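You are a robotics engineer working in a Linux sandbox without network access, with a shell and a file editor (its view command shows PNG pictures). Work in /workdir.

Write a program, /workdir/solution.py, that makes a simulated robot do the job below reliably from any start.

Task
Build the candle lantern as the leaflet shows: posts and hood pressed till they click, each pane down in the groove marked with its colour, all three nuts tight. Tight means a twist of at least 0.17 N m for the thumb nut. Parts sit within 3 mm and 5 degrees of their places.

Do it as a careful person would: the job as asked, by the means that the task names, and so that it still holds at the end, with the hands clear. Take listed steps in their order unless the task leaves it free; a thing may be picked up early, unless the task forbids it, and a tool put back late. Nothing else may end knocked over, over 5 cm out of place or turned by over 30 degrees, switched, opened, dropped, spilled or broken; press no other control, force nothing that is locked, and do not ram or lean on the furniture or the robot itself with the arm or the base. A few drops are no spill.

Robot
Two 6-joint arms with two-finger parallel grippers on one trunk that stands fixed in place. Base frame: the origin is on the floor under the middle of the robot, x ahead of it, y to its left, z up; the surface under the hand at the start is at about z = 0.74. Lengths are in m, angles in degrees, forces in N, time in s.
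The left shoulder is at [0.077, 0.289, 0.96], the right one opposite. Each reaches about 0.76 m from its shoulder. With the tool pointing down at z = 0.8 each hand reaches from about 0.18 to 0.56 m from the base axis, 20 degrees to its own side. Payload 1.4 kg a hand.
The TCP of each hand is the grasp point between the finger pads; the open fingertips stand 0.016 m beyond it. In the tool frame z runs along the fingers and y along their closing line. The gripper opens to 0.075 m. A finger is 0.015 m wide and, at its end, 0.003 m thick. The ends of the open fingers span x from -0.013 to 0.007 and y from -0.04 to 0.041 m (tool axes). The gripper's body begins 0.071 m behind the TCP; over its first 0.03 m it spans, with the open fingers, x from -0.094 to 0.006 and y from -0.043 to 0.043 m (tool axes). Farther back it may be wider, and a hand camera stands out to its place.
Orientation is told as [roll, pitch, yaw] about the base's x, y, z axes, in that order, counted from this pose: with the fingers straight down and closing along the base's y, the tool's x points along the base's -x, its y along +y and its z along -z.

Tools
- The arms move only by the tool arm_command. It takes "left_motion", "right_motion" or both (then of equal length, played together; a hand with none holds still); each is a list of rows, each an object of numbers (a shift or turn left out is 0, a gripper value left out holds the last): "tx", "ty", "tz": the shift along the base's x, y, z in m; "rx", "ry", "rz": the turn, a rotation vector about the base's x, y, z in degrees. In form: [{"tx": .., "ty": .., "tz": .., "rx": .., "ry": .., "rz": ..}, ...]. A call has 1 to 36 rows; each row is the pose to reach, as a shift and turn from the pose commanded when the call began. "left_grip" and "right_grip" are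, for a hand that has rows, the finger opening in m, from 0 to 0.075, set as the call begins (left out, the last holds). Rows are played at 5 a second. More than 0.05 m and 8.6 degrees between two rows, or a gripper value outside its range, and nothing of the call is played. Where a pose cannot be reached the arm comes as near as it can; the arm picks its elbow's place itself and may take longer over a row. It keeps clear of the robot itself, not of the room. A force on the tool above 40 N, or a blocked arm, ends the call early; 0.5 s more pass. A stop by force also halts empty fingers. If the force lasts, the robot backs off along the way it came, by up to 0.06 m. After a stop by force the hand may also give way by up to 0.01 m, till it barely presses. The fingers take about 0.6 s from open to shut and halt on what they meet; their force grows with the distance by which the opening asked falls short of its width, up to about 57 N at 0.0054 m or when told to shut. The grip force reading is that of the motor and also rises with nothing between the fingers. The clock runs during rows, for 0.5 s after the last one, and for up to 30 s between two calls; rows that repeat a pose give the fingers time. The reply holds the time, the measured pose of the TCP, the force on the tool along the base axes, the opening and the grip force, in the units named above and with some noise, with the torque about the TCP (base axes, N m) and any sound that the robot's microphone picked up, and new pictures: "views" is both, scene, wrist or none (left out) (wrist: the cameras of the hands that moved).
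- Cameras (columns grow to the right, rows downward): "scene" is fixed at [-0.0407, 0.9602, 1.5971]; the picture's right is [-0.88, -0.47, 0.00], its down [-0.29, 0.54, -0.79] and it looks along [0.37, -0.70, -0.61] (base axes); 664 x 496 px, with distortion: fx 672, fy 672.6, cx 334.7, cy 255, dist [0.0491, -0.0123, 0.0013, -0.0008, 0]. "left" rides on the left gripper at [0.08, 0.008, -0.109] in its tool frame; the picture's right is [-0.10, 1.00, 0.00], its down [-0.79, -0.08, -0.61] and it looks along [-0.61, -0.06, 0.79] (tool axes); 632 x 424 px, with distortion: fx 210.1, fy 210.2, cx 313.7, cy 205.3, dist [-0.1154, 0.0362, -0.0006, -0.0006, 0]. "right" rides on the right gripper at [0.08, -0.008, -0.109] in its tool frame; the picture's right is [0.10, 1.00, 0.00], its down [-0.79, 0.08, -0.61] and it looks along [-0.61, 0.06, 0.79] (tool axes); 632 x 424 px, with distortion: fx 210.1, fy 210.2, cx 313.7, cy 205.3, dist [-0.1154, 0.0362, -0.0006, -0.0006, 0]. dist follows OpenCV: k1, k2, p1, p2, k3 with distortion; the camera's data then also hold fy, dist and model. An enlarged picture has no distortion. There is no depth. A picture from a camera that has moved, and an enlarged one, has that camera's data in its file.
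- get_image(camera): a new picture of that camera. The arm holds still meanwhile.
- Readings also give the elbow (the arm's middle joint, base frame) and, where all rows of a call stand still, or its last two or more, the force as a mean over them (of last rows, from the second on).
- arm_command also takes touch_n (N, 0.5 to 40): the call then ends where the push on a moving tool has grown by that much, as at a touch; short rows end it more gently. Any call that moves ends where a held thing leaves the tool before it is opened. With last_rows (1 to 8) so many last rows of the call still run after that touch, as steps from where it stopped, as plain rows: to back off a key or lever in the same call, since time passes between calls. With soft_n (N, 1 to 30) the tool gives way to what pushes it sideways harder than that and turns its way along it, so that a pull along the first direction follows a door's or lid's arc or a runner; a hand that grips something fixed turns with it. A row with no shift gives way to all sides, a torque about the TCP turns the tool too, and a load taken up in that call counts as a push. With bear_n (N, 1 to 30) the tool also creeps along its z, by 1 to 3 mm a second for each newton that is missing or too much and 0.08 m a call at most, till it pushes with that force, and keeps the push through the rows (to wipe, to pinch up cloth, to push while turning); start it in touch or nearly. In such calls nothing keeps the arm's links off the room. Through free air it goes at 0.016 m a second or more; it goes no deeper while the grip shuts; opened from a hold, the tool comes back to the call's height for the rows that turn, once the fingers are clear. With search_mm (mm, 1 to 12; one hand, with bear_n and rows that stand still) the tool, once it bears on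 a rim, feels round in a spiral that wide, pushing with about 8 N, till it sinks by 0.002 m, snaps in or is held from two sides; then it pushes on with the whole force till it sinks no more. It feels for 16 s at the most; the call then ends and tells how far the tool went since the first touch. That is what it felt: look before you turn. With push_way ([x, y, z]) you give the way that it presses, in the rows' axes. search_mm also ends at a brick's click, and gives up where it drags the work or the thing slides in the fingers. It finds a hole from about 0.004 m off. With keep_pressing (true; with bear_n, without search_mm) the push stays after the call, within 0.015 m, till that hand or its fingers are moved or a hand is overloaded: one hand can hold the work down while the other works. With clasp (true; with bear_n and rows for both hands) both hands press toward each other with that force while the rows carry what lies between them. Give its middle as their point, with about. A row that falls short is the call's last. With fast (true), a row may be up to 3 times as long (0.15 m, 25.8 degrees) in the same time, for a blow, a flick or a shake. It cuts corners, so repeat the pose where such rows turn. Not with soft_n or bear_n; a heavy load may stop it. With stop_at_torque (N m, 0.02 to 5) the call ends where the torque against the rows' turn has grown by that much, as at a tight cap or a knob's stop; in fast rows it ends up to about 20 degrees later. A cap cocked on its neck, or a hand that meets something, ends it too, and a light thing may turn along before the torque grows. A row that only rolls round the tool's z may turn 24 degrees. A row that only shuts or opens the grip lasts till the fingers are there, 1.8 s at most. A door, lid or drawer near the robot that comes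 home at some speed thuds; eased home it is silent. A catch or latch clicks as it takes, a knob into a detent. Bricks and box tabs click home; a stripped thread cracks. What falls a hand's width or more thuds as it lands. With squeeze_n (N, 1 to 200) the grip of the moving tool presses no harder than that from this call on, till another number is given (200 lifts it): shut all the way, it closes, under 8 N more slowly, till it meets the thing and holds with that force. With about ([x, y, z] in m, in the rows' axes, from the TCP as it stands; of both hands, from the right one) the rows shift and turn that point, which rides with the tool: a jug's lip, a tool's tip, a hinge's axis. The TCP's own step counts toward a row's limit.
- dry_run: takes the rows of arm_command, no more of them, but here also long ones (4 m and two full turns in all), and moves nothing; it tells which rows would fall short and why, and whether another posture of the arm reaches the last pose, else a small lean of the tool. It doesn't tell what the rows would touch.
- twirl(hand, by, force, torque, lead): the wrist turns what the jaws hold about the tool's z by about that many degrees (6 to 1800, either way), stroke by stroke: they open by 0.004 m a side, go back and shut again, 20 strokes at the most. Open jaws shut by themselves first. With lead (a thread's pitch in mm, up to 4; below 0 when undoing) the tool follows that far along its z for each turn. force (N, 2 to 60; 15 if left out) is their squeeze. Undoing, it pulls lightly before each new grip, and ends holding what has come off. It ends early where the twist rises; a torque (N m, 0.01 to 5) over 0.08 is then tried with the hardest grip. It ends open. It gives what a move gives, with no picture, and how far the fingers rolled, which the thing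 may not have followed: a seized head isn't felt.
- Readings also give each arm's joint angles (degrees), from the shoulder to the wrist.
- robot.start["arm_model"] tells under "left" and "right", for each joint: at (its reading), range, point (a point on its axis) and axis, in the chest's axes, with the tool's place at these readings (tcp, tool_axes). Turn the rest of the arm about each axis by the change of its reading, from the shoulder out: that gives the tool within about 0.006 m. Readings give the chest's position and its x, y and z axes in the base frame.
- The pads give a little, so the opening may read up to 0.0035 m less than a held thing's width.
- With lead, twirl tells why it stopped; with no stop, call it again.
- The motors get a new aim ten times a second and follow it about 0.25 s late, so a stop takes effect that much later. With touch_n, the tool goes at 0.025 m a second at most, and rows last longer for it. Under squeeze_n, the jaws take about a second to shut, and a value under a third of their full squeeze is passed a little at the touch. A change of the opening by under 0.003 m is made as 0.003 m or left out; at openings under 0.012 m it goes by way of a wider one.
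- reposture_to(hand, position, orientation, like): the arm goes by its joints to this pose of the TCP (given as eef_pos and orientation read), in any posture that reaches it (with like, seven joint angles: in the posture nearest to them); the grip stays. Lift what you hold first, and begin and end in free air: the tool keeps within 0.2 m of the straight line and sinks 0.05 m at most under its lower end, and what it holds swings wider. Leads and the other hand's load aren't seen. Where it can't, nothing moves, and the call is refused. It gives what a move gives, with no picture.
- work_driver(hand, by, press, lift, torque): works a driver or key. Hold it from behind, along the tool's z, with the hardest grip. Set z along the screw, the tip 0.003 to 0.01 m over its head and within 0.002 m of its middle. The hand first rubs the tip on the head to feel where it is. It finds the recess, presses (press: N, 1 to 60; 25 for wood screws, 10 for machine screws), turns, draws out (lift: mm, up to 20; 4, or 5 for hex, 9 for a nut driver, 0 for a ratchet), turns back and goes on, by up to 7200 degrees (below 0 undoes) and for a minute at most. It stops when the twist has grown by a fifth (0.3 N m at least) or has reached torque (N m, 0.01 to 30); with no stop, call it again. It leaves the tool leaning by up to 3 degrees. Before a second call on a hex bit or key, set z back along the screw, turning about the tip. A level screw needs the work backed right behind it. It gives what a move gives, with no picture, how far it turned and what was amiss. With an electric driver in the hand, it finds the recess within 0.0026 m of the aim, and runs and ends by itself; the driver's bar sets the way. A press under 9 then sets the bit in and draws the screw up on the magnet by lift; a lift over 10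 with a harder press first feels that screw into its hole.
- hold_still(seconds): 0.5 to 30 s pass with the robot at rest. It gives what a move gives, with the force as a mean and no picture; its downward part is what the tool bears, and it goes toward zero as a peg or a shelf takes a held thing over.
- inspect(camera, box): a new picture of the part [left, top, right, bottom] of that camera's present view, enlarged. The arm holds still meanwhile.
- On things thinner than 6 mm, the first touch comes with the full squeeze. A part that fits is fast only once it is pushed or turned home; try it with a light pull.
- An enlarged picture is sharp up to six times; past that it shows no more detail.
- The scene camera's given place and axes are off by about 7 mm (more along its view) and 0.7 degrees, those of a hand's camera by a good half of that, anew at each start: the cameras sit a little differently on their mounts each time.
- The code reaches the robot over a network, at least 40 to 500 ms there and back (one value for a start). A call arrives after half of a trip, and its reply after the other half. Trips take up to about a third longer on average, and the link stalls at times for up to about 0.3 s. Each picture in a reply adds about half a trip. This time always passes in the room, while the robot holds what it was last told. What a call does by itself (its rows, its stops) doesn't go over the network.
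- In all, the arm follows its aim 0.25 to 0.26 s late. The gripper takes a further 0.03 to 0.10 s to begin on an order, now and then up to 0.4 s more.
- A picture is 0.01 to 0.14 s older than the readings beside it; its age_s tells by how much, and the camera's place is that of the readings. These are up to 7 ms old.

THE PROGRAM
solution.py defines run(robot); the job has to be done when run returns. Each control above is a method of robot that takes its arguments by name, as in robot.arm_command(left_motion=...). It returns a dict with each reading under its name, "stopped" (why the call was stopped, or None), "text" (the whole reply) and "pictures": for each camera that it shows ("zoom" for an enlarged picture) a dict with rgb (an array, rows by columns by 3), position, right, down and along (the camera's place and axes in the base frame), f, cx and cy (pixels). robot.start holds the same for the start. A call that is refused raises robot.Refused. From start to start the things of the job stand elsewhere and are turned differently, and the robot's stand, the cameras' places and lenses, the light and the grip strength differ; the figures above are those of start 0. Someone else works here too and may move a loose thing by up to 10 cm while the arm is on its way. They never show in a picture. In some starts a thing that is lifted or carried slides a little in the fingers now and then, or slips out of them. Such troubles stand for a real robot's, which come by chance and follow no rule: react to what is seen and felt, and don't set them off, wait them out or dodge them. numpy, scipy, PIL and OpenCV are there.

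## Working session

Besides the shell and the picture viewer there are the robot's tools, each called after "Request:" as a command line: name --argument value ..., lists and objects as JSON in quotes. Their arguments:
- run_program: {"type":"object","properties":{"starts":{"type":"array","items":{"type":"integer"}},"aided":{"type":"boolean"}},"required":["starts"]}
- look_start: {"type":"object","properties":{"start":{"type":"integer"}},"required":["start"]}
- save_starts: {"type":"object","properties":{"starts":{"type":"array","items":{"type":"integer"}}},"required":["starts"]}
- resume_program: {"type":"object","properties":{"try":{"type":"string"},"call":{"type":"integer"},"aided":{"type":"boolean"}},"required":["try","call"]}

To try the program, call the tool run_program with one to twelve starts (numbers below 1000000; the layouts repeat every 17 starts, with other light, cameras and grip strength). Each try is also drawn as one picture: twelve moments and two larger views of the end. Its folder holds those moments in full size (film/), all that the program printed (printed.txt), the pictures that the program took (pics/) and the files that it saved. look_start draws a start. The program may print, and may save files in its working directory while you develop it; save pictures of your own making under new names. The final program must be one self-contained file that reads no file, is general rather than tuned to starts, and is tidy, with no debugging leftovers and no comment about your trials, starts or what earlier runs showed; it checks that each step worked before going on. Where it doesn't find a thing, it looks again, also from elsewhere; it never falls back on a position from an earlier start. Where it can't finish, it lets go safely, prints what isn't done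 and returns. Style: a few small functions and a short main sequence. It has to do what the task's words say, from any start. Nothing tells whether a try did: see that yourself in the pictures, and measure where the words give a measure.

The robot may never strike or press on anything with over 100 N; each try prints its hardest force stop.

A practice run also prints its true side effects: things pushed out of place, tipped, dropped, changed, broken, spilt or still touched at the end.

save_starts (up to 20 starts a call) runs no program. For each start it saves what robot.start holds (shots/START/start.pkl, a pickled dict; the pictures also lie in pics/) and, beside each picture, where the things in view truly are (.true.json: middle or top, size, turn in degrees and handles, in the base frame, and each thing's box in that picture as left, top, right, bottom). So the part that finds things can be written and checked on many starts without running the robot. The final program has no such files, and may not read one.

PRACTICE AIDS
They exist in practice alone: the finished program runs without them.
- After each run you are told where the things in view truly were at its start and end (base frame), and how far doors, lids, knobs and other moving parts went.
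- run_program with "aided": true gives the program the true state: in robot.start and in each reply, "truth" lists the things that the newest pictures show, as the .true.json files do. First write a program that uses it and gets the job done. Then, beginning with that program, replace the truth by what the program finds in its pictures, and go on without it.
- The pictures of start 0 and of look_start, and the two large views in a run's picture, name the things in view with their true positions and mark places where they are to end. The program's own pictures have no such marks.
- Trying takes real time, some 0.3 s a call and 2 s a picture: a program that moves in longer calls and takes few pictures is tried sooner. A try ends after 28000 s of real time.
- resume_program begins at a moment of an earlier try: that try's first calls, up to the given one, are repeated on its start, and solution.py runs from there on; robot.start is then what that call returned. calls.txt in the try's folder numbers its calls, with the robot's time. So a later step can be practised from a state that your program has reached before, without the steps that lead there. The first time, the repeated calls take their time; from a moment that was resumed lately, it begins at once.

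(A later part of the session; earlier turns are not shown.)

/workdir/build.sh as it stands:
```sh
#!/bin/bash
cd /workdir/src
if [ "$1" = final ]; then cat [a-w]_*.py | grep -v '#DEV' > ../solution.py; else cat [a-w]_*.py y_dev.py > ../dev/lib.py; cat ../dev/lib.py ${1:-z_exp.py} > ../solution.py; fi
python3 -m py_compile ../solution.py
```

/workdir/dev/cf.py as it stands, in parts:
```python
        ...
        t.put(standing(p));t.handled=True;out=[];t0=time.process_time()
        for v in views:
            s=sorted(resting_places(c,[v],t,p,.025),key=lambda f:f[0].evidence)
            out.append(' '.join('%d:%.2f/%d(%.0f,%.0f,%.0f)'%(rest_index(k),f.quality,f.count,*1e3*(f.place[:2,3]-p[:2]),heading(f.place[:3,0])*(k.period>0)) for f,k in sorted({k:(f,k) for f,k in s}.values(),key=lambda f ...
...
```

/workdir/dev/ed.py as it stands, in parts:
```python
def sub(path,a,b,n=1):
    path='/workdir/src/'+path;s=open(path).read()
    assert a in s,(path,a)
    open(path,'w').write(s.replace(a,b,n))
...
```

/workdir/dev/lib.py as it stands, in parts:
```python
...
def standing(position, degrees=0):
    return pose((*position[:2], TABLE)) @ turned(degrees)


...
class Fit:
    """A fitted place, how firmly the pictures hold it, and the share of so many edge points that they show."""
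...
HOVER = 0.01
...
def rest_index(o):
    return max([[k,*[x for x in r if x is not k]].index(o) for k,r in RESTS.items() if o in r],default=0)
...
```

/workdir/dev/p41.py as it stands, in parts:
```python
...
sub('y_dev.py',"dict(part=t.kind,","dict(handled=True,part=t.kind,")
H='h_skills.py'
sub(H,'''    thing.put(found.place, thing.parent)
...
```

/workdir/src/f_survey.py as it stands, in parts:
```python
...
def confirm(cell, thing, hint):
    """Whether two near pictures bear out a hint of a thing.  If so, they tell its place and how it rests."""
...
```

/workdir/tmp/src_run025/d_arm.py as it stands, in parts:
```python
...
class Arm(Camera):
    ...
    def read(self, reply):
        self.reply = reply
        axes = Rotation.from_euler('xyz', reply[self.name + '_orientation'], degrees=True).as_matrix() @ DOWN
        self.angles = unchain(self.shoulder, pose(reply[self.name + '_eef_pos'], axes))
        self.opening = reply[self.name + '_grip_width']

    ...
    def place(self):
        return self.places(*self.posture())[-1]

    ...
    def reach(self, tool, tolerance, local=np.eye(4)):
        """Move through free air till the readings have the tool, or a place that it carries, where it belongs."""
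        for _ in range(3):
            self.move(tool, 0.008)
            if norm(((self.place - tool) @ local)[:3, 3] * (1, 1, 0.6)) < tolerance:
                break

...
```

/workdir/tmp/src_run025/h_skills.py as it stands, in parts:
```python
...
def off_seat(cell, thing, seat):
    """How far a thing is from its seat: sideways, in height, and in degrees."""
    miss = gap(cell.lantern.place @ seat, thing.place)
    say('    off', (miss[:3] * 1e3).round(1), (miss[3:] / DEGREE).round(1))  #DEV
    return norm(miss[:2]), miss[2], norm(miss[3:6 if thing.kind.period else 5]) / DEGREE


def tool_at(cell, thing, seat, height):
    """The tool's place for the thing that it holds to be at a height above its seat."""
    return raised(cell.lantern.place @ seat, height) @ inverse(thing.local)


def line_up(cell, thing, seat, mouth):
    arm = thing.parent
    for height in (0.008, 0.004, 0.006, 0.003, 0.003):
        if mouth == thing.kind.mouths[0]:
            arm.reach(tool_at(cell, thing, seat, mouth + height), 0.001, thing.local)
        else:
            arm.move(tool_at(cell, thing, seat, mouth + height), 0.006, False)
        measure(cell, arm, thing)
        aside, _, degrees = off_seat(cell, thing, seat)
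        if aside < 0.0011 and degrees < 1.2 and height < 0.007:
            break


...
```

```bash
cd /workdir; for s in 510 511 512 513 516 517 519 520 521 522 523; do echo $s $(grep 'TIGHT' runs/025_start$s/log.txt | sed 's/.*after //; s/ twist /:/'); done; echo; grep -v 'glide\|travel' runs/025_start510/log.txt | sed -n '1,/MISHAP/p' | grep -v 'candidates.*q=0\.[0-3]' | cut -c1-170 | head -40; echo; grep -v 'glide\|travel\|fit#' runs/025_start520/log.txt | sed -n '/WAY hood/,$p' | cut -c1-150 | head -40
```

```text
510 2280:0.27 2176:0.31 2280:0.28 2280:0.31 2176:0.30
511 2280:0.26 2280:0.26 2280:0.31 2280:0.31 2280:0.32
512 2256:0.32 2184:0.32 2176:0.30 2256:0.26 2184:0.27
513 2304:0.27 2280:0.30 2176:0.28 2304:0.28 2280:0.26
516 2208:0.29 2304:0.26 2280:0.32 2208:0.33 2304:0.28
517 2280:0.29 2224:0.28 2280:0.31 2280:0.29 2224:0.28
519 2192:0.31 2304:0.30 2280:0.28 2192:0.27 2304:0.34
520 2224:0.26 2280:0.29 2176:0.29 2224:0.33 2280:0.30
521 2176:0.27 2280:0.28 2176:0.26 2176:0.27 2280:0.26
522 2368:0.26 2280:0.26 2280:0.28 2368:0.27 2280:0.31
523 2184:0.27 2176:0.29 2280:0.26 2184:0.32 2176:0.32

[c1 1s cpu1]     take over left [ 0.1 -0.  -0.1  0.1 -0.1 -0.1] None
[c2 2s cpu1]     take over right [ 0.1 -0.1 -0.1 -0.   0.   0. ] None
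[c7 10s cpu3]   fit#1 candidates base scene+scene+scene q=0.69 at [0.5637 0.0677 0.7497] d [-4.3 -4.3  9.7] [ 1.  -0.6  2. ]
[c7 10s cpu4]   fit#2 candidates base scene+scene+scene q=0.43 at [0.6012 0.3382 0.7444] d [1.2 2.2 4.4] [ 1.2 -0.6  0.6]
[c7 10s cpu5]   fit#3 candidates roof scene+scene+scene q=0.79 at [ 0.655  -0.1786  0.745 ] d [-1.  -2.6  5. ] [ 0.8 -0.5  6.7]
[c7 10s cpu5]   fit#4 candidates roof scene+scene+scene q=0.40 at [0.56   0.0658 0.7558] d [-8.  -6.2 15.8] [-0.5 -0.7  1.4]
[c7 10s cpu6]   fit#5 candidates frame scene+scene+scene q=0.76 at [0.5993 0.3356 0.7516] d [-8.7 -8.4 11.6] [ 1.1 -0.5 -5.4]
[c7 10s cpu7]   fit#6 candidates frame scene+scene+scene q=0.46 at [0.564  0.0683 0.7528] d [-4.  -3.7 12.8] [ 1.  -0.6 -4. ]
[c7 10s cpu13]   fit#17 candidates pane rack scene+scene+scene q=0.69 at [0.4116 0.3149 0.7466] d [-4.4 -5.1  6.6] [1.1 0.1 2.6]
[c7 10s cpu13]   fit#18 candidates pane rack scene+scene+scene q=0.55 at [0.4102 0.3508 0.7467] d [-5.8 -9.2  6.7] [0.7 0.2 2.5]
[c7 10s cpu13]   fit#19 candidates pane rack scene+scene+scene q=0.68 at [0.4101 0.3123 0.751 ] d [-5.9 24.3 11. ] [1.3 0.  2.6]
[c7 10s cpu13]   fit#20 candidates pane rack scene+scene+scene q=0.50 at [0.4096 0.3886 0.7447] d [-6.4 -3.4  4.7] [0.5 0.3 2.4]
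[c7 10s cpu13]   fit#21 candidates pane rack scene+scene+scene q=0.43 at [0.4092 0.4269 0.7424] d [-6.8 -5.1  2.4] [0.4 0.4 2.4]
[c11 34s cpu17]   fit#32 candidates post rack right q=0.62 at [ 0.3909 -0.2005  0.7411] d [-1.1 -0.5  1.1] [-0.5 -1.9 -2.8]
[c11 34s cpu17]   fit#33 candidates post rack right q=0.56 at [ 0.3909 -0.2005  0.7408] d [-1.1 -0.5  0.8] [-0.4 -2.  -2.8]
[c11 34s cpu18]   fit#34 candidates post rack right q=0.55 at [ 0.3945 -0.1282  0.7402] d [ 2.5 -0.2  0.2] [-0.3 -1.9 -2.8]
[c11 34s cpu18]   fit#35 candidates post rack right q=0.53 at [ 0.3945 -0.1283  0.7407] d [ 2.5 -0.3  0.7] [-0.1 -2.  -2.8]
[c11 34s cpu18]   fit#36 candidates post rack right q=0.53 at [ 0.3892 -0.2363  0.741 ] d [-2.8 -4.3  1. ] [-0.4 -1.9 -2.7]
[c11 34s cpu18]   fit#37 candidates post rack right q=0.49 at [ 0.3892 -0.2362  0.7405] d [-2.8 -4.2  0.5] [-0.2 -1.9 -2.7]
[c11 34s cpu18]   fit#38 candidates post rack right q=0.54 at [ 0.3928 -0.1642  0.7405] d [ 0.8 -4.2  0.5] [-0.3 -2.  -2.8]
[c11 34s cpu18]   fit#39 candidates post rack right q=0.55 at [ 0.3927 -0.1643  0.7406] d [ 0.7 -4.3  0.6] [-0.4 -1.9 -2.8]
[c12 34s cpu19]   fit#42 note_scene roof scene q=0.79 at [ 0.6557 -0.1775  0.7408] d [0.8 1.1 0.8] [ 0.  -0.  -0.1]
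[c13 34s cpu19]   fit#43 note_scene base scene q=0.74 at [0.5613 0.0648 0.7545] d [-2.4 -3.  14.5] [ 0.9 -0.4  0. ]
[c14 34s cpu19]   fit#44 note_scene frame scene q=0.32 at [0.5859 0.3217 0.7387] d [-13.4 -13.9  -1.3] [-0. -0. -0.]
[c15 34s cpu20]   fit#45 note_scene post rack scene q=0.66 at [ 0.3899 -0.1886  0.7396] d [-1.  12.  -0.4] [ 0.1 -0.1  2.3]
[c17 44s cpu20]   fit#46 note_fingers  left q=0.89 at [0.5064 0.0288 0.962 ] d [-6.5  3.7 -3.1] [ 0.   0.  -0.1]
[c18 44s cpu20]   fit#47 calibrate_arm base left q=0.66 at [0.5367 0.0223 0.7387] d [-11.3 -18.9  -1.3] [-1.1 -1.1  0.7]
[c20 50s cpu21]   fit#48 note_fingers  left q=0.86 at [0.4941 0.1519 0.9657] d [ 0.  -0.  -0.1] [-0.  -0.  -0.1]
[c21 50s cpu21]   fit#49 calibrate_arm base left q=0.69 at [0.544  0.0407 0.7383] d [ 1.4  2.9 -1.7] [ 0.6 -0.7  0.2]
[c23 55s cpu21]   fit#50 calibrate_arm base left q=0.66 at [0.5397 0.0354 0.7436] d [-0.5  0.1  3.6] [-0.1 -0.   0.2]
[c25 60s cpu22]   fit#51 calibrate_arm frame left q=0.23 at [0.5912 0.3167 0.7381] d [ -8.1 -18.9  -1.9] [-0.2  0.4  0. ]
[c27 63s cpu22]   fit#52 calibrate_arm frame left q=0.26 at [0.5843 0.3105 0.7377] d [-15.  -25.1  -2.3] [-0.4  0.5  0.2]
[c29 68s cpu22]   fit#53 calibrate_arm frame left q=0.26 at [0.5725 0.3195 0.7399] d [-26.8 -16.1  -0.1] [-0.1  0.4  0.1]
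[c31 71s cpu23]   fit#54 calibrate_arm frame left q=0.26 at [0.5869 0.3076 0.7365] d [-12.4 -27.9  -3.5] [-0.2 -0.1  1.2]
[c33 75s cpu23]   fit#55 calibrate_arm frame left q=0.23 at [0.5939 0.314  0.7376] d [ -5.4 -21.5  -2.4] [0.1 0.1 0.4]
[c35 78s cpu23]   fit#56 calibrate_arm frame left q=0.29 at [0.5843 0.3092 0.7378] d [-15.  -26.3  -2.2] [ 0.1 -0.   0.1]
[c37 82s cpu23]   fit#57 calibrate_arm frame left q=0.25 at [0.593  0.3137 0.7381] d [ -6.4 -21.9  -1.9] [ 0.  -0.2  0.6]
[c39 86s cpu24]   fit#58 calibrate_arm frame left q=0.24 at [0.5844 0.3106 0.7369] d [-14.9 -25.   -3.1] [-0.3  0.6 -0.2]
[c41 90s cpu24]   fit#59 calibrate_arm frame left q=0.23 at [0.5911 0.3146 0.7387] d [ -8.2 -20.9  -1.3] [-0.2  0.1 -0. ]
[c43 92s cpu24]   fit#60 calibrate_arm frame left q=0.26 at [0.5845 0.3114 0.7373] d [-14.8 -24.2  -2.7] [-0.5  0.6  0.1]

[c1388 2550s cpu255] WAY hood 0.7331514961370957 right 34
[c1393 2559s cpu255] pinched hood 0.0422
[c1399 2576s cpu258]     off [ 0.   2.5 19.8] [ 0.  -0.   0.2]
[c1404 2580s cpu258]     off [ 0.5  2.9 20.4] [ 0.1 -0.   0.2]
[c1408 2583s cpu259]     off [-0.1  1.7 14. ] [0.  0.3 0.2]
[c1413 2588s cpu260]     off [ 0.7  1.1 14.7] [0.  0.1 0.2]
[c1417 2591s cpu260]     off [-0.2  1.3 13.1] [ 0.   0.1 -0. ]
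[c1422 2595s cpu261]     off [ 0.3  1.1 12.3] [ 0.   0.3 -0. ]
[c1423 2598s cpu261]     off [ 0.4 -0.1  8.6] [-0.  -0.5  0. ]
[c1425 2598s cpu262]     off [0.6 0.8 8.4] [ 0.  -0.2  0.1]
[c1426 2606s cpu262]     wriggled
[c1426 2606s cpu262]     off [-0.8  0.   2.1] [0.  0.5 0.2]
[c1427 2607s cpu262]     off [ 0.3 -0.   2. ] [ 0.  -0.1 -0.1]
[c1428 2609s cpu262]     pressed 12
[c1429 2610s cpu262]     pressed 15
[c1430 2612s cpu262]     pressed 18
[c1430 2612s cpu262]     pressed 21
[c1430 2612s cpu262]     pressed 25
[c1430 2612s cpu262]     pressed 29
[c1430 2612s cpu262]     off [-3.6  1.1 -3.6] [-0.3  1.   0.2]
[c1435 2617s cpu263]     off [-0.   0.1  1.7] [-0.   0.  -0.2]
[c1435 2617s cpu263] SEATED hood [-0.   0.1  1.7] 0.1
[c1435 2617s cpu263] MISHAP ('hood', None, array([0.432, 0.098, 0.921])) Trouble('the hood does not sit in its place') ['persist', 'install', 'bring',
[c1441 2633s cpu266] FOUND base 0 0.47186786811429715 None [-0.0008 -0.0002  0.0002]
[c1443 2637s cpu266] settle [0.4812 0.5607]
[c1445 2639s cpu266] FOUND hood 0 0.5050847652835311 base [0.0007 0.0019 0.0004]
[c1445 2639s cpu266] PLAN hood 0.13113077502303816 10
[c1445 2639s cpu266] WAY hood 0.13113077502303816 left 10
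[c1452 2653s cpu267] pinched hood 0.0425
[c1458 2666s cpu269]     off [ 0.9  0.9 20.1] [ 0.3 -0.3  0. ]
[c1463 2670s cpu270]     off [ 0.5 -0.6 18.3] [-0.  -0.2 -0. ]
[c1467 2673s cpu270]     off [ 0.8  0.1 14.3] [-0.  -0.1 -0. ]
[c1468 2676s cpu270]     off [-0.2 -0.2  4.6] [-0.1  0.3 -0. ]
[c1469 2677s cpu270]     off [-0.6 -1.6  1.8] [-0.1  0.  -0.1]
[c1470 2679s cpu270]     pressed 12
[c1471 2680s cpu270]     pressed 15
[c1472 2682s cpu270]     pressed 18
[c1473 2685s cpu271]    TEXT ['heard: snap']
[c1473 2685s cpu271]     pressed 21
[c1473 2685s cpu271]     off [-1.1 -2.3 -2. ] [ 0.1  0.1 -0.2]
```

```bash
cd /workdir; n=$(grep -n 'MISHAP.*does not go in' runs/025_start522/log.txt | cut -d: -f1); head -$((n+40)) runs/025_start522/log.txt | grep -v 'glide\|travel\|register\|take over' | tail -75 | awk '!/fit#/ || NR>60' | cut -c1-150; python3 - <<'E'
import cv2,numpy as np
ims=[]
for s in (510,511,512,513,516,517,519,520,521,522,523):
    im=cv2.resize(cv2.imread(f'runs/025_start{s}/end.jpg'),(470,351));cv2.putText(im,str(s),(5,25),0,.8,(0,255,255),2);ims.append(im)
ims.append(ims[0]*0)
cv2.imwrite('tmp/a.png',np.vstack([np.hstack(ims[i:i+4]) for i in (0,4,8)]))
E
```

```text
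[c800 1700s cpu209]     off [  0.3  14.9 138.9] [ 5.4  0.  -0. ]
[c801 1709s cpu209]     wriggled
[c801 1709s cpu209]     off [  0.5  13.7 141.6] [5.5 0.1 0.1]
[c803 1709s cpu210]     off [  0.6  15.  138.8] [5.9 0.1 0.1]
[c803 1709s cpu210] RIM pane 0.1155
[c808 1716s cpu211]     off [  0.1  20.8 139.7] [ 2.4  0.2 -0.2]
[c813 1724s cpu211]     off [  0.3  20.  139.2] [ 4.3  0.3 -0.1]
[c818 1731s cpu212]     off [  0.3  19.8 139.2] [ 4.6  0.3 -0.2]
[c823 1738s cpu213]     off [  0.4  19.6 139.1] [ 5.   0.2 -0.1]
[c828 1746s cpu213]     off [  0.4  19.3 139. ] [ 5.   0.2 -0.1]
[c829 1751s cpu213]     off [  0.1  19.9 137.2] [ 5.8  0.1 -0.1]
[c831 1751s cpu214]     off [  0.4  19.5 138.9] [ 5.9  0.2 -0.1]
[c832 1760s cpu214]     wriggled
[c832 1760s cpu214]     off [ -0.4  19.6 141.8] [6.3 0.  0.1]
[c834 1760s cpu215]     off [  0.7  19.4 138.9] [ 6.2  0.1 -0.1]
[c834 1760s cpu215] RIM pane 0.1155
[c839 1767s cpu215]     off [  0.4  18.9 139.4] [ 4.5  0.1 -0.1]
[c844 1774s cpu216]     off [  0.6  18.7 139.2] [ 5.   0.1 -0.1]
[c849 1781s cpu217]     off [  0.7  18.5 139.4] [ 4.7  0.1 -0.1]
[c854 1789s cpu218]     off [  0.7  18.2 139.2] [ 5.   0.1 -0.2]
[c859 1796s cpu218]     off [  0.7  17.9 139.1] [ 5.   0.1 -0.1]
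[c860 1801s cpu219]     off [  0.5  18.9 137.7] [ 5.8 -0.  -0.1]
[c862 1801s cpu219]     off [  0.6  17.9 138.9] [ 5.8  0.1 -0.1]
[c863 1810s cpu219]     wriggled
[c863 1810s cpu219]     off [ -0.3  17.3 141.6] [ 6.1 -0.1  0. ]
[c865 1810s cpu220]     off [  0.9  17.7 138.8] [ 6.4 -0.  -0. ]
[c865 1810s cpu220] RIM pane 0.1155
[c865 1810s cpu220] MISHAP ('pane', 'left', array([0.436, 0.092, 0.884])) Trouble('the pane does not go in') ['persist', 'install', 'bring', 'insert']
[c869 1818s cpu220]   fit#809 refit pane left q=0.45 at [0.3261 0.1472 0.9332] d [  7.5 -10.3  -0.9] [-4.3 -3.4 -1.8]
[c872 1829s cpu222]   fit#810 candidates base right q=0.62 at [0.3913 0.0428 0.7396] d [-0.7  2.8 -0.4] [-0.2 -0.3 -0.1]
[c872 1829s cpu222]   fit#811 candidates base right q=0.10 at [0.3519 0.0112 0.7397] d [15.9 11.2 -0.3] [ -0.4   0.1 -13.3]
[c872 1829s cpu222]   fit#812 candidates base right q=0.22 at [0.4562 0.161  0.7384] d [ 0.2  1.  -1.6] [0.1 0.2 2.1]
[c872 1829s cpu222]   fit#813 candidates base right q=0.17 at [0.443  0.0806 0.7388] d [-13.   -7.4  -1.2] [ 0.7 -0.2 -7.9]
[c872 1829s cpu222] FOUND base 0 0.6170861655491205 None [ 0.0015 -0.0025  0.0034]
[c872 1829s cpu223] PLAN pane 0.9996193686648684 0
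[c872 1829s cpu223] WAY pane 0.9996193686648684 left 0
[c877 1852s cpu225]   fit#816 refit pane left+right q=0.68 at [0.4194 0.1012 0.8525] d [-1.1  0.6  0.1] [0.2 0.4 0. ]
[c877 1852s cpu225]   fit#817 refit pane left+right q=0.68 at [0.4194 0.1011 0.8529] d [-1.1  0.5  0.5] [0.2 0.3 0. ]
[c877 1852s cpu225]     off [  0.6  -1.  104.9] [-2.8  0.1 -0.1]
[c882 1859s cpu226]   fit#820 refit pane left+right q=0.68 at [0.4176 0.1018 0.8519] d [ 0.1 -0.1  0. ] [-0. -0.  0.]
[c882 1859s cpu226]   fit#821 refit pane left+right q=0.68 at [0.4177 0.1017 0.8525] d [ 0.1 -0.2  0.6] [-0.1 -0.1  0.1]
[c882 1859s cpu226]     off [  0.6  -1.1 103.8] [-2.1  0.1  0. ]
[c887 1866s cpu226]   fit#824 refit pane left+right q=0.68 at [0.4183 0.103  0.849 ] d [ 0.2 -0.1 -0. ] [-0.1 -0.1  0. ]
```

View /workdir/tmp/a.png

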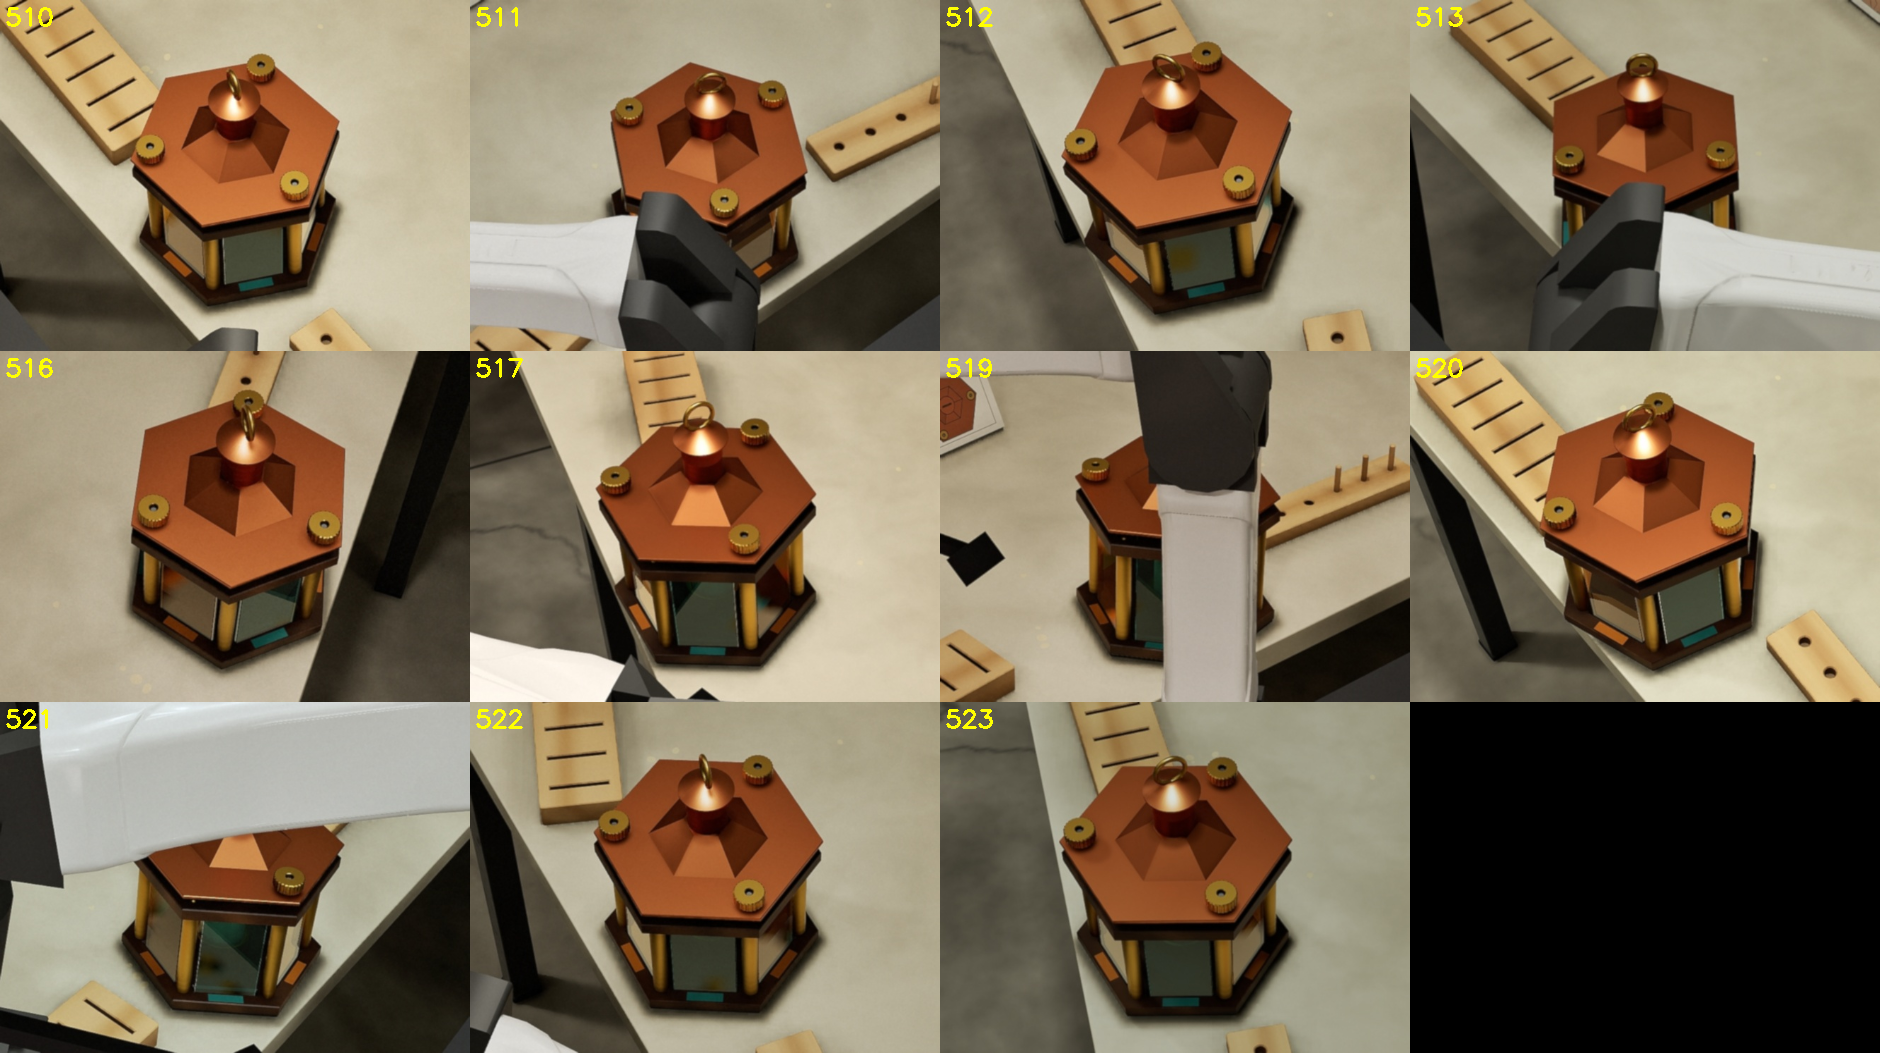

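```bash
cd /workdir; n=$(grep -n 'MISHAP.*does not go in' runs/025_start522/log.txt | cut -d: -f1); m=$(head -$n runs/025_start522/log.txt | grep -n 'WAY pane' | tail -1 | cut -d: -f1); sed -n "$m,${n}p" runs/025_start522/log.txt | grep -v 'travel\|register\|take over' | awk '!/glide/ || NR>12' | head -64 | cut -c1-175
```

```text
[c728 1569s cpu196] WAY pane 0.21639312770306518 left 10
[c731 1582s cpu197]   fit#691 reach_for pane left q=0.53 at [0.4062 0.4055 0.7458] d [ 4.9  1.4 -0.2] [ 2.8  0.5 -4.1]
[c735 1589s cpu197] pinched pane 0.002
[c741 1608s cpu199]   fit#694 refit pane left+right q=0.69 at [0.435  0.0946 0.8879] d [ 3.1 -2.   0. ] [-0.6 -0.9  0. ]
[c741 1608s cpu199]   fit#695 refit pane left+right q=0.72 at [0.4351 0.0944 0.887 ] d [ 3.3 -2.1 -0.8] [-0.6 -0.9  0.2]
[c741 1608s cpu199]     off [  0.   15.  140.6] [ 3.5  0.2 -0.1]
[c742 1611s cpu199]     glide left miss [-0.07  1.45  1.12  1.05 -0.03  0.08] lead [ 0.7  1.   1.  -0.3 -1.   0.8] mm [ 5.3 -2.7 14.7] w 0.28
[c743 1613s cpu199]     glide left miss [ 0.09  1.43  1.19  1.   -0.09 -0.07] lead [-0.2  1.   1.   1.  -1.   1. ] mm [ 4.8 -3.6 14.8] w 0.23
[c744 1615s cpu199]     glide left miss [-0.02  1.47  1.15  1.   -0.08 -0.06] lead [ 1.   1.   1.   1.  -1.   0.1] mm [ 4.7 -3.4 14.9] w 0.18
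[c746 1615s cpu200]   fit#698 refit pane left+right q=0.69 at [0.434  0.0937 0.8861] d [ 0.1 -0.2 -0.1] [-0.1 -0.1  0. ]
[c746 1615s cpu200]   fit#699 refit pane left+right q=0.70 at [0.4341 0.0936 0.8853] d [ 0.2 -0.2 -0.9] [-0.2 -0.2  0.2]
[c746 1615s cpu200]     off [  0.1  15.  140.4] [3.9 0.1 0. ]
[c747 1618s cpu200]     glide left miss [-0.05  2.17  1.15  1.01 -0.02 -0.04] lead [-0.3  1.   1.  -0.4 -1.  -0.7] mm [ 5.1 -1.8 19.6] w 0.14
[c748 1620s cpu200]     glide left miss [0.02 2.05 1.36 0.82 0.02 0.07] lead [-1.  1.  1.  1. -1. -1.] mm [ 4.9 -2.  19.7] w 0.10
[c749 1622s cpu200]     glide left miss [-0.04  2.23  0.95  1.05  0.    0.03] lead [-0.7  1.   1.   1.  -0.8 -0.1] mm [ 4.8 -1.4 19.2] w 0.06
[c751 1622s cpu201]   fit#702 refit pane left+right q=0.69 at [0.4339 0.094  0.8851] d [ 0.2 -0.1 -0.1] [-0.1 -0.1  0. ]
[c751 1622s cpu201]   fit#703 refit pane left+right q=0.71 at [0.434  0.094  0.8844] d [ 0.3 -0.1 -0.8] [-0.1 -0.1  0.2]
[c751 1622s cpu201]     off [  0.1  15.1 140.1] [ 4.4  0.1 -0.1]
[c752 1626s cpu201]     glide left miss [-0.04  2.33  0.49  1.5  -0.02  0.09] lead [ 0.1  1.   0.8  1.  -1.   0.5] mm [ 4.8 -2.2 17.9] w 0.02
[c753 1628s cpu201]     glide left miss [-0.01  2.29  0.57  1.46  0.07  0.06] lead [-0.4  1.   1.   1.  -1.   1. ] mm [ 4.8 -2.4 18. ] w -0.02
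[c754 1630s cpu201]     glide left miss [-0.08  2.19  0.68  1.35  0.06  0.03] lead [-0.5  1.   1.   1.  -0.1  1. ] mm [ 5.3 -1.5 17.8] w -0.06
[c756 1630s cpu202]   fit#706 refit pane left+right q=0.70 at [0.4343 0.0943 0.8848] d [ 0.2 -0.1 -0.1] [ 0. -0.  0.]
[c756 1630s cpu202]   fit#707 refit pane left+right q=0.71 at [0.4344 0.0944 0.8843] d [ 0.3 -0.  -0.6] [0.  0.  0.2]
[c756 1630s cpu202]     off [  0.2  15.  140. ] [4.2 0.1 0. ]
[c757 1633s cpu202]     glide left miss [-0.01  2.13  1.5   0.69  0.04 -0.02] lead [ 0.1  1.   1.   1.  -1.   0.1] mm [ 4.3 -2.7 20.8] w -0.10
[c758 1635s cpu202]     glide left miss [-0.1   2.53  0.74  1.15  0.04 -0.03] lead [-0.1  1.   1.   1.  -0.5 -0.1] mm [ 4.4 -1.3 20.3] w -0.13
[c759 1637s cpu202]     glide left miss [ 0.12  2.31  1.15  0.86 -0.04  0.04] lead [-1.   1.   1.   1.   0.  -0.5] mm [ 3.8 -2.8 20.5] w -0.17
[c761 1637s cpu202]   fit#710 refit pane left+right q=0.71 at [0.4335 0.0931 0.8844] d [ 0.2 -0.1 -0.1] [-0.1 -0.1  0. ]
[c761 1637s cpu203]   fit#711 refit pane left+right q=0.72 at [0.4336 0.093  0.8839] d [ 0.2 -0.1 -0.6] [-0.1 -0.2  0.1]
[c761 1637s cpu203]     off [  0.1  14.9 139.8] [ 4.5  0.1 -0. ]
[c762 1641s cpu203]     glide left miss [-0.09  2.29  1.26  0.85  0.07  0.14] lead [-0.   1.   1.   1.  -1.  -0.9] mm [ 4.7 -1.6 20.8] w -0.20
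[c763 1643s cpu203]     glide left miss [-0.03  2.25  1.19  0.86  0.05  0.09] lead [-1.   1.   1.   1.  -0.2  0.9] mm [ 4.8 -1.3 20.3] w -0.24
[c764 1645s cpu203]     glide left miss [ 0.04  2.37  1.04  1.   -0.08  0.02] lead [-1.   1.   1.   1.   0.4  1. ] mm [ 4.5 -1.8 20.4] w -0.27
[c766 1645s cpu203]   fit#714 refit pane left+right q=0.70 at [0.4338 0.0929 0.8845] d [ 0.3 -0.1 -0.1] [-0.  -0.1  0. ]
[c766 1645s cpu203]   fit#715 refit pane left+right q=0.71 at [0.4339 0.0929 0.8841] d [ 0.4 -0.1 -0.4] [-0.  -0.1  0.1]
[c766 1645s cpu203]     off [  0.2  15.  139.7] [ 4.4  0.1 -0.1]
[c767 1650s cpu203]     glide left miss [-0.24  3.19  1.66  0.23  0.04  0.04] lead [ 0.3  1.   1.  -1.  -1.   0.6] mm [ 3.9  0.6 28.7] w -0.27
[c767 1650s cpu203]     off [ -2.2  15.  138. ] [5.1 0.  0.2]
[c769 1650s cpu204]   fit#718 refit pane left+right q=0.72 at [0.4343 0.0939 0.8827] d [ 0.1 -0.  -0. ] [-0.  -0.1  0. ]
[c769 1650s cpu204]   fit#719 refit pane left+right q=0.72 at [0.4343 0.0939 0.8825] d [ 0.2  0.  -0.2] [-0.  -0.1  0.1]
[c769 1650s cpu204]     off [  0.2  15.2 139.2] [ 5.2  0.1 -0.1]
[c770 1659s cpu204]     wriggled
[c770 1659s cpu204]     off [ -1.4  14.8 142.5] [5.5 0.  0.2]
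[c772 1659s cpu205]   fit#722 refit pane left+right q=0.71 at [0.4347 0.0944 0.8859] d [ 0.9 -0.2  0. ] [-0.1 -0.4  0. ]
[c772 1659s cpu205]   fit#723 refit pane left+right q=0.72 at [0.4349 0.0945 0.8857] d [ 1.  -0.  -0.2] [-0.  -0.5  0.1]
[c772 1659s cpu205]     off [  0.4  15.2 139.2] [5.6 0.1 0. ]
[c772 1659s cpu205] RIM pane 0.1155
[c773 1662s cpu205]     glide left miss [-0.11  1.91  0.34  1.58  0.18  0.07] lead [ 0.7  1.  -1.   1.  -1.  -1. ] mm [ 4.8 -2.7 14.4] w -0.31
[c774 1664s cpu205]     glide left miss [0.04 1.77 0.59 1.47 0.07 0.03] lead [-0.7  1.   1.   1.   1.  -0.1] mm [ 5.1 -3.  14.5] w -0.34
[c775 1666s cpu205]     glide left miss [-0.09  1.63  0.7   1.3   0.08  0.06] lead [-0.2  1.   1.   1.   1.   0.2] mm [ 5.3 -1.9 14. ] w -0.38
[c777 1666s cpu205]   fit#726 refit pane left+right q=0.69 at [0.4344 0.0947 0.8849] d [ 0.1 -0.3 -0. ] [-0.1 -0.1  0. ]
[c777 1666s cpu206]   fit#727 refit pane left+right q=0.69 at [0.4343 0.0946 0.8848] d [ 0.1 -0.4 -0.2] [-0.1 -0.   0.1]
[c777 1666s cpu206]     off [  0.3  15.1 139.7] [4.  0.1 0.1]
[c778 1669s cpu206]     glide left miss [ 0.01  2.25  0.91  1.27 -0.08  0.06] lead [ 0.1  1.   1.   1.  -0.4 -0.8] mm [ 4.9 -2.8 19. ] w -0.41
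[c779 1671s cpu206]     glide left miss [-0.04  2.51  0.39  1.53  0.    0.01] lead [ 0.2  1.   1.   1.  -1.  -0.1] mm [ 4.5 -2.3 18.6] w -0.44
[c780 1673s cpu206]     glide left miss [ 0.04  2.38  0.59  1.36 -0.02 -0.06] lead [-0.3  1.   1.   1.  -1.   0.1] mm [ 4.3 -2.6 18.6] w -0.47
[c782 1673s cpu206]   fit#730 refit pane left+right q=0.69 at [0.434  0.094  0.8839] d [ 0.1 -0.2 -0. ] [-0.1 -0.1  0. ]
[c782 1673s cpu206]   fit#731 refit pane left+right q=0.69 at [0.4339 0.0939 0.8837] d [ 0.1 -0.3 -0.2] [-0.2 -0.1  0.1]
[c782 1673s cpu206]     off [  0.2  14.9 139.5] [ 4.4  0.  -0. ]
[c783 1677s cpu206]     glide left miss [-0.01  1.72  1.58  0.82  0.02  0.01] lead [-0.4  1.  -1.   1.  -0.9  0.2] mm [ 5.5 -2.5 18.2] w -0.50
[c784 1678s cpu206]     glide left miss [0.05 1.71 1.52 0.8  0.03 0.04] lead [-0.6  1.   1.   1.  -0.6  0.3] mm [ 4.9 -3.  17.8] w -0.53
[c785 1680s cpu206]     glide left miss [-0.06  1.88  1.22  1.02  0.04  0.06] lead [ 0.1  1.   1.   1.  -0.3  0.8] mm [ 5.2 -2.4 17.8] w -0.55
[c787 1680s cpu207]   fit#734 refit pane left+right q=0.69 at [0.4344 0.0937 0.8844] d [ 0.3 -0.2 -0. ] [-0.1 -0.2  0. ]
[c787 1680s cpu207]   fit#735 refit pane left+right q=0.70 at [0.4344 0.0936 0.8843] d [ 0.3 -0.3 -0.1] [-0.2 -0.2  0.1]
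```

```bash
cd /workdir/dev; python3 - <<'E'
from ed import *
sub('h_skills.py','''def line_up(cell, thing, seat, mouth):
    arm = thing.parent
''','''def line_up(cell, thing, seat, mouth):
    """Bring a held thing just above a mouth.  If it has come down on something beside that, lift it off first."""
    arm, (aside, height, _) = thing.parent, off_seat(cell, thing, seat)
    if aside > 0.004 and height > thing.kind.mouths[0] + HOVER + 0.008:
        arm.reach(tool_at(cell, thing, seat, height + 0.006), 0.001, thing.local)
''')
E
cd ..; ./build.sh; cd dev; cat > cf2.py <<'E'
"confirm itself on recorded near views"
import re
src=open('cf.py').read()
i=src.index("        for v in views:\n            s=sorted")
exec(src[:i]+'''        lib.close_views=lambda c,t:iter(views)
        ok=lib.confirm(c,t,Fit(standing(p)))
        print(d[:3],d[-3:],n,name,ok,rest_index(t.kind),t.place[:2,3].round(3),flush=True)
''')
E
(timeout 500 python3 mock.py 2 > ../tmp/m1.txt 2>&1 & (timeout 200 python3 cf2.py 025_start526 025_start512 025_start523 025_start513 024_start347 024_start355 023_start210 024_start353 > ../tmp/c4a.txt 2>&1); wait); cat ../tmp/c4a.txt | tr '\n' ';'; tail -3 ../tmp/m1.txt | cut -c1-300; sed -n '/def reach(/,/^$/p' ../src/d_arm.py
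```

```text
025 526 126 nut True 1 [ 0.414 -0.443];025 526 134 nut True 1 [ 0.415 -0.443];025 526 147 nut False 0 [ 0.457 -0.336];025 526 155 nut True 1 [ 0.414 -0.444];025 526 168 nut True 1 [ 0.413 -0.446];025 526 184 nut True 1 [ 0.413 -0.446];025 526 188 nut False 1 [ 0.746 -0.124];025 526 200 nut False 1 [ 0.768 -0.167];025 526 212 nut False 1 [ 0.762 -0.155];025 526 226 nut False 1 [ 0.765 -0.155];025 526 240 nut False 1 [ 0.775 -0.157];025 526 254 nut False 1 [ 0.779 -0.154];025 512 1027 nut True 2 [0.406 0.362];025 512 1046 nut True 1 [0.396 0.378];025 512 1054 nut True 1 [0.396 0.378];025 512 1085 nut True 1 [0.403 0.383];025 512 1104 nut True 0 [0.398 0.38 ];025 523 816 nut True 2 [ 0.359 -0.112];025 523 836 nut True 1 [ 0.381 -0.064];025 523 860 nut True 1 [ 0.387 -0.175];025 523 880 nut True 0 [ 0.379 -0.184];025 513 168 cup True 0 [ 0.517 -0.407];025 513 1405 hood True 2 [ 0.387 -0.257];025 513 1424 hood True 0 [ 0.407 -0.368];024 347 187 candle True 0 [0.453 0.442];024 355 179 candle True 0 [0.607 0.445];023 210 186 candle True 0 [0.571 0.465];024 353 155 cup True 0 [ 0.582 -0.377];2 {'rows': 5797, 'calls': 618, 'looks': 233} 93s ASIDE ASIDE ASIDE ASIDE cup:4.9/26 frame:3.0/42 PASS pane:2.0/42 pane:1.7/42 STROKE28 STROKE28 STROKE19 STROKE19 STROKE29 STROKE29 STROKE28 STROKE28 STROKE19 STROKE19
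    def reach(self, tool, tolerance, local=np.eye(4)):
        """Move through free air till the readings have the tool, or a place that it carries, where it belongs."""
        for _ in range(3):
            self.move(tool, 0.008)
            if norm(((self.place - tool) @ local)[:3, 3] * (1, 1, 0.6)) < tolerance:
                break
```

```bash
cd /workdir; rm -rf tmp/src_run026; cp -r src tmp/src_run026; ./build.sh final; awk 'length>120' solution.py; grep -n 'say(\|mishap(\|rest_index\|DEV\|open(\|/workdir\|print(' solution.py; wc -l solution.py; python3 - <<'E'
import ast,builtins,collections
src=open('/workdir/solution.py').read();t=ast.parse(src)
loads=collections.Counter(n.id for n in ast.walk(t) if isinstance(n,ast.Name) and isinstance(n.ctx,ast.Load))
attrs={n.attr for n in ast.walk(t) if isinstance(n,ast.Attribute) and isinstance(n.ctx,ast.Load)}
defs={n.name for n in ast.walk(t) if isinstance(n,(ast.FunctionDef,ast.ClassDef))}
stores={n.id for n in ast.walk(t) if isinstance(n,ast.Name) and isinstance(n.ctx,ast.Store)}
args={a.arg for n in ast.walk(t) if isinstance(n,ast.arguments) for a in n.args+n.kwonlyargs+[x for x in (n.vararg,n.kwarg) if x]}
imps={(a.asname or a.name).split('.')[0] for n in ast.walk(t) if isinstance(n,(ast.Import,ast.ImportFrom)) for a in n.names}
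print('unused',[d for d in defs|stores|imps if d not in loads and d not in attrs and not d.startswith('_')])
print('undefined',[l for l in loads if l not in defs|stores|args|imps|{'trouble'} and not hasattr(builtins,l)])
for f in ast.walk(t):
    if isinstance(f,ast.FunctionDef):
        st={n.id for n in ast.walk(f) if isinstance(n,ast.Name) and isinstance(n.ctx,ast.Store)}|{a.arg for a in f.args.args};ld={n.id for n in ast.walk(f) if isinstance(n,ast.Name) and isinstance(n.ctx,ast.Load)}
        if st-ld-{'_','self'}: print(f.name,st-ld-{'_'})
E
head -22 solution.py; sed -n '/^def confirm/,/^def follow/p' solution.py; cp solution.py tmp/final_v3.py
```

```text
1655:        room = clearance(footprint(place), fixed).min()
1660:def footprint(place):
2099:            print('Mishap:', trouble)
2187:            persist(clear_off, cell, thing, footprint(goal))
2275:            print('A post or the hood may not be clicked in: a click is missing.')
2278:        print(f'The lantern is unfinished ({trouble}). Not done:', ', '.join(undone))
2281 solution.py
unused ['run']
undefined ['refusal']
posture {'picture', 'self'}
placed {'posture'}
"""Build the candle lantern.

Every part is known as a wire model that is fitted to the edges in the pictures.  The same fits
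calibrate the arms.  One hand carries a part, while its own camera and that of the other hand
line the part up with its place, and see afterwards that it sits there.
"""
import contextlib
import functools
import itertools
from dataclasses import dataclass, replace

import cv2
import numpy as np
from scipy.spatial import ConvexHull, cKDTree
from scipy.spatial.transform import Rotation

TABLE = 0.74
UP = np.array([0.0, 0.0, 1.0])
DOWN = np.diag([-1.0, 1.0, -1.0])
DEGREE = np.pi / 180


def confirm(cell, thing, hint):
    """Whether two near pictures bear out a hint of a thing.  If so, they tell its place and how it rests."""
    last, finds = (thing.place, thing.parent), []
    thing.put(upright(hint.place))
    for view in itertools.islice(close_views(cell, thing), 3):
        sighted = resting_places(cell, [view], thing, thing.place[:3, 3], 0.025)
        sighted.sort(key=lambda find: find[0].evidence)
        finds += {kind: (found, kind) for found, kind in sighted}.values()
        fits, kind = max(agreeing(finds), key=lambda pair: sum(f.evidence for f in pair[0]), default=([Fit()], None))
        found = max(fits, key=lambda found: found.evidence)
        if found.quality > SEEN:
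            thing.kind = kind
            thing.put(upright(found.place))
            return True
    thing.put(*last)
    return False


def follow_hints(cell, views, thing):
```

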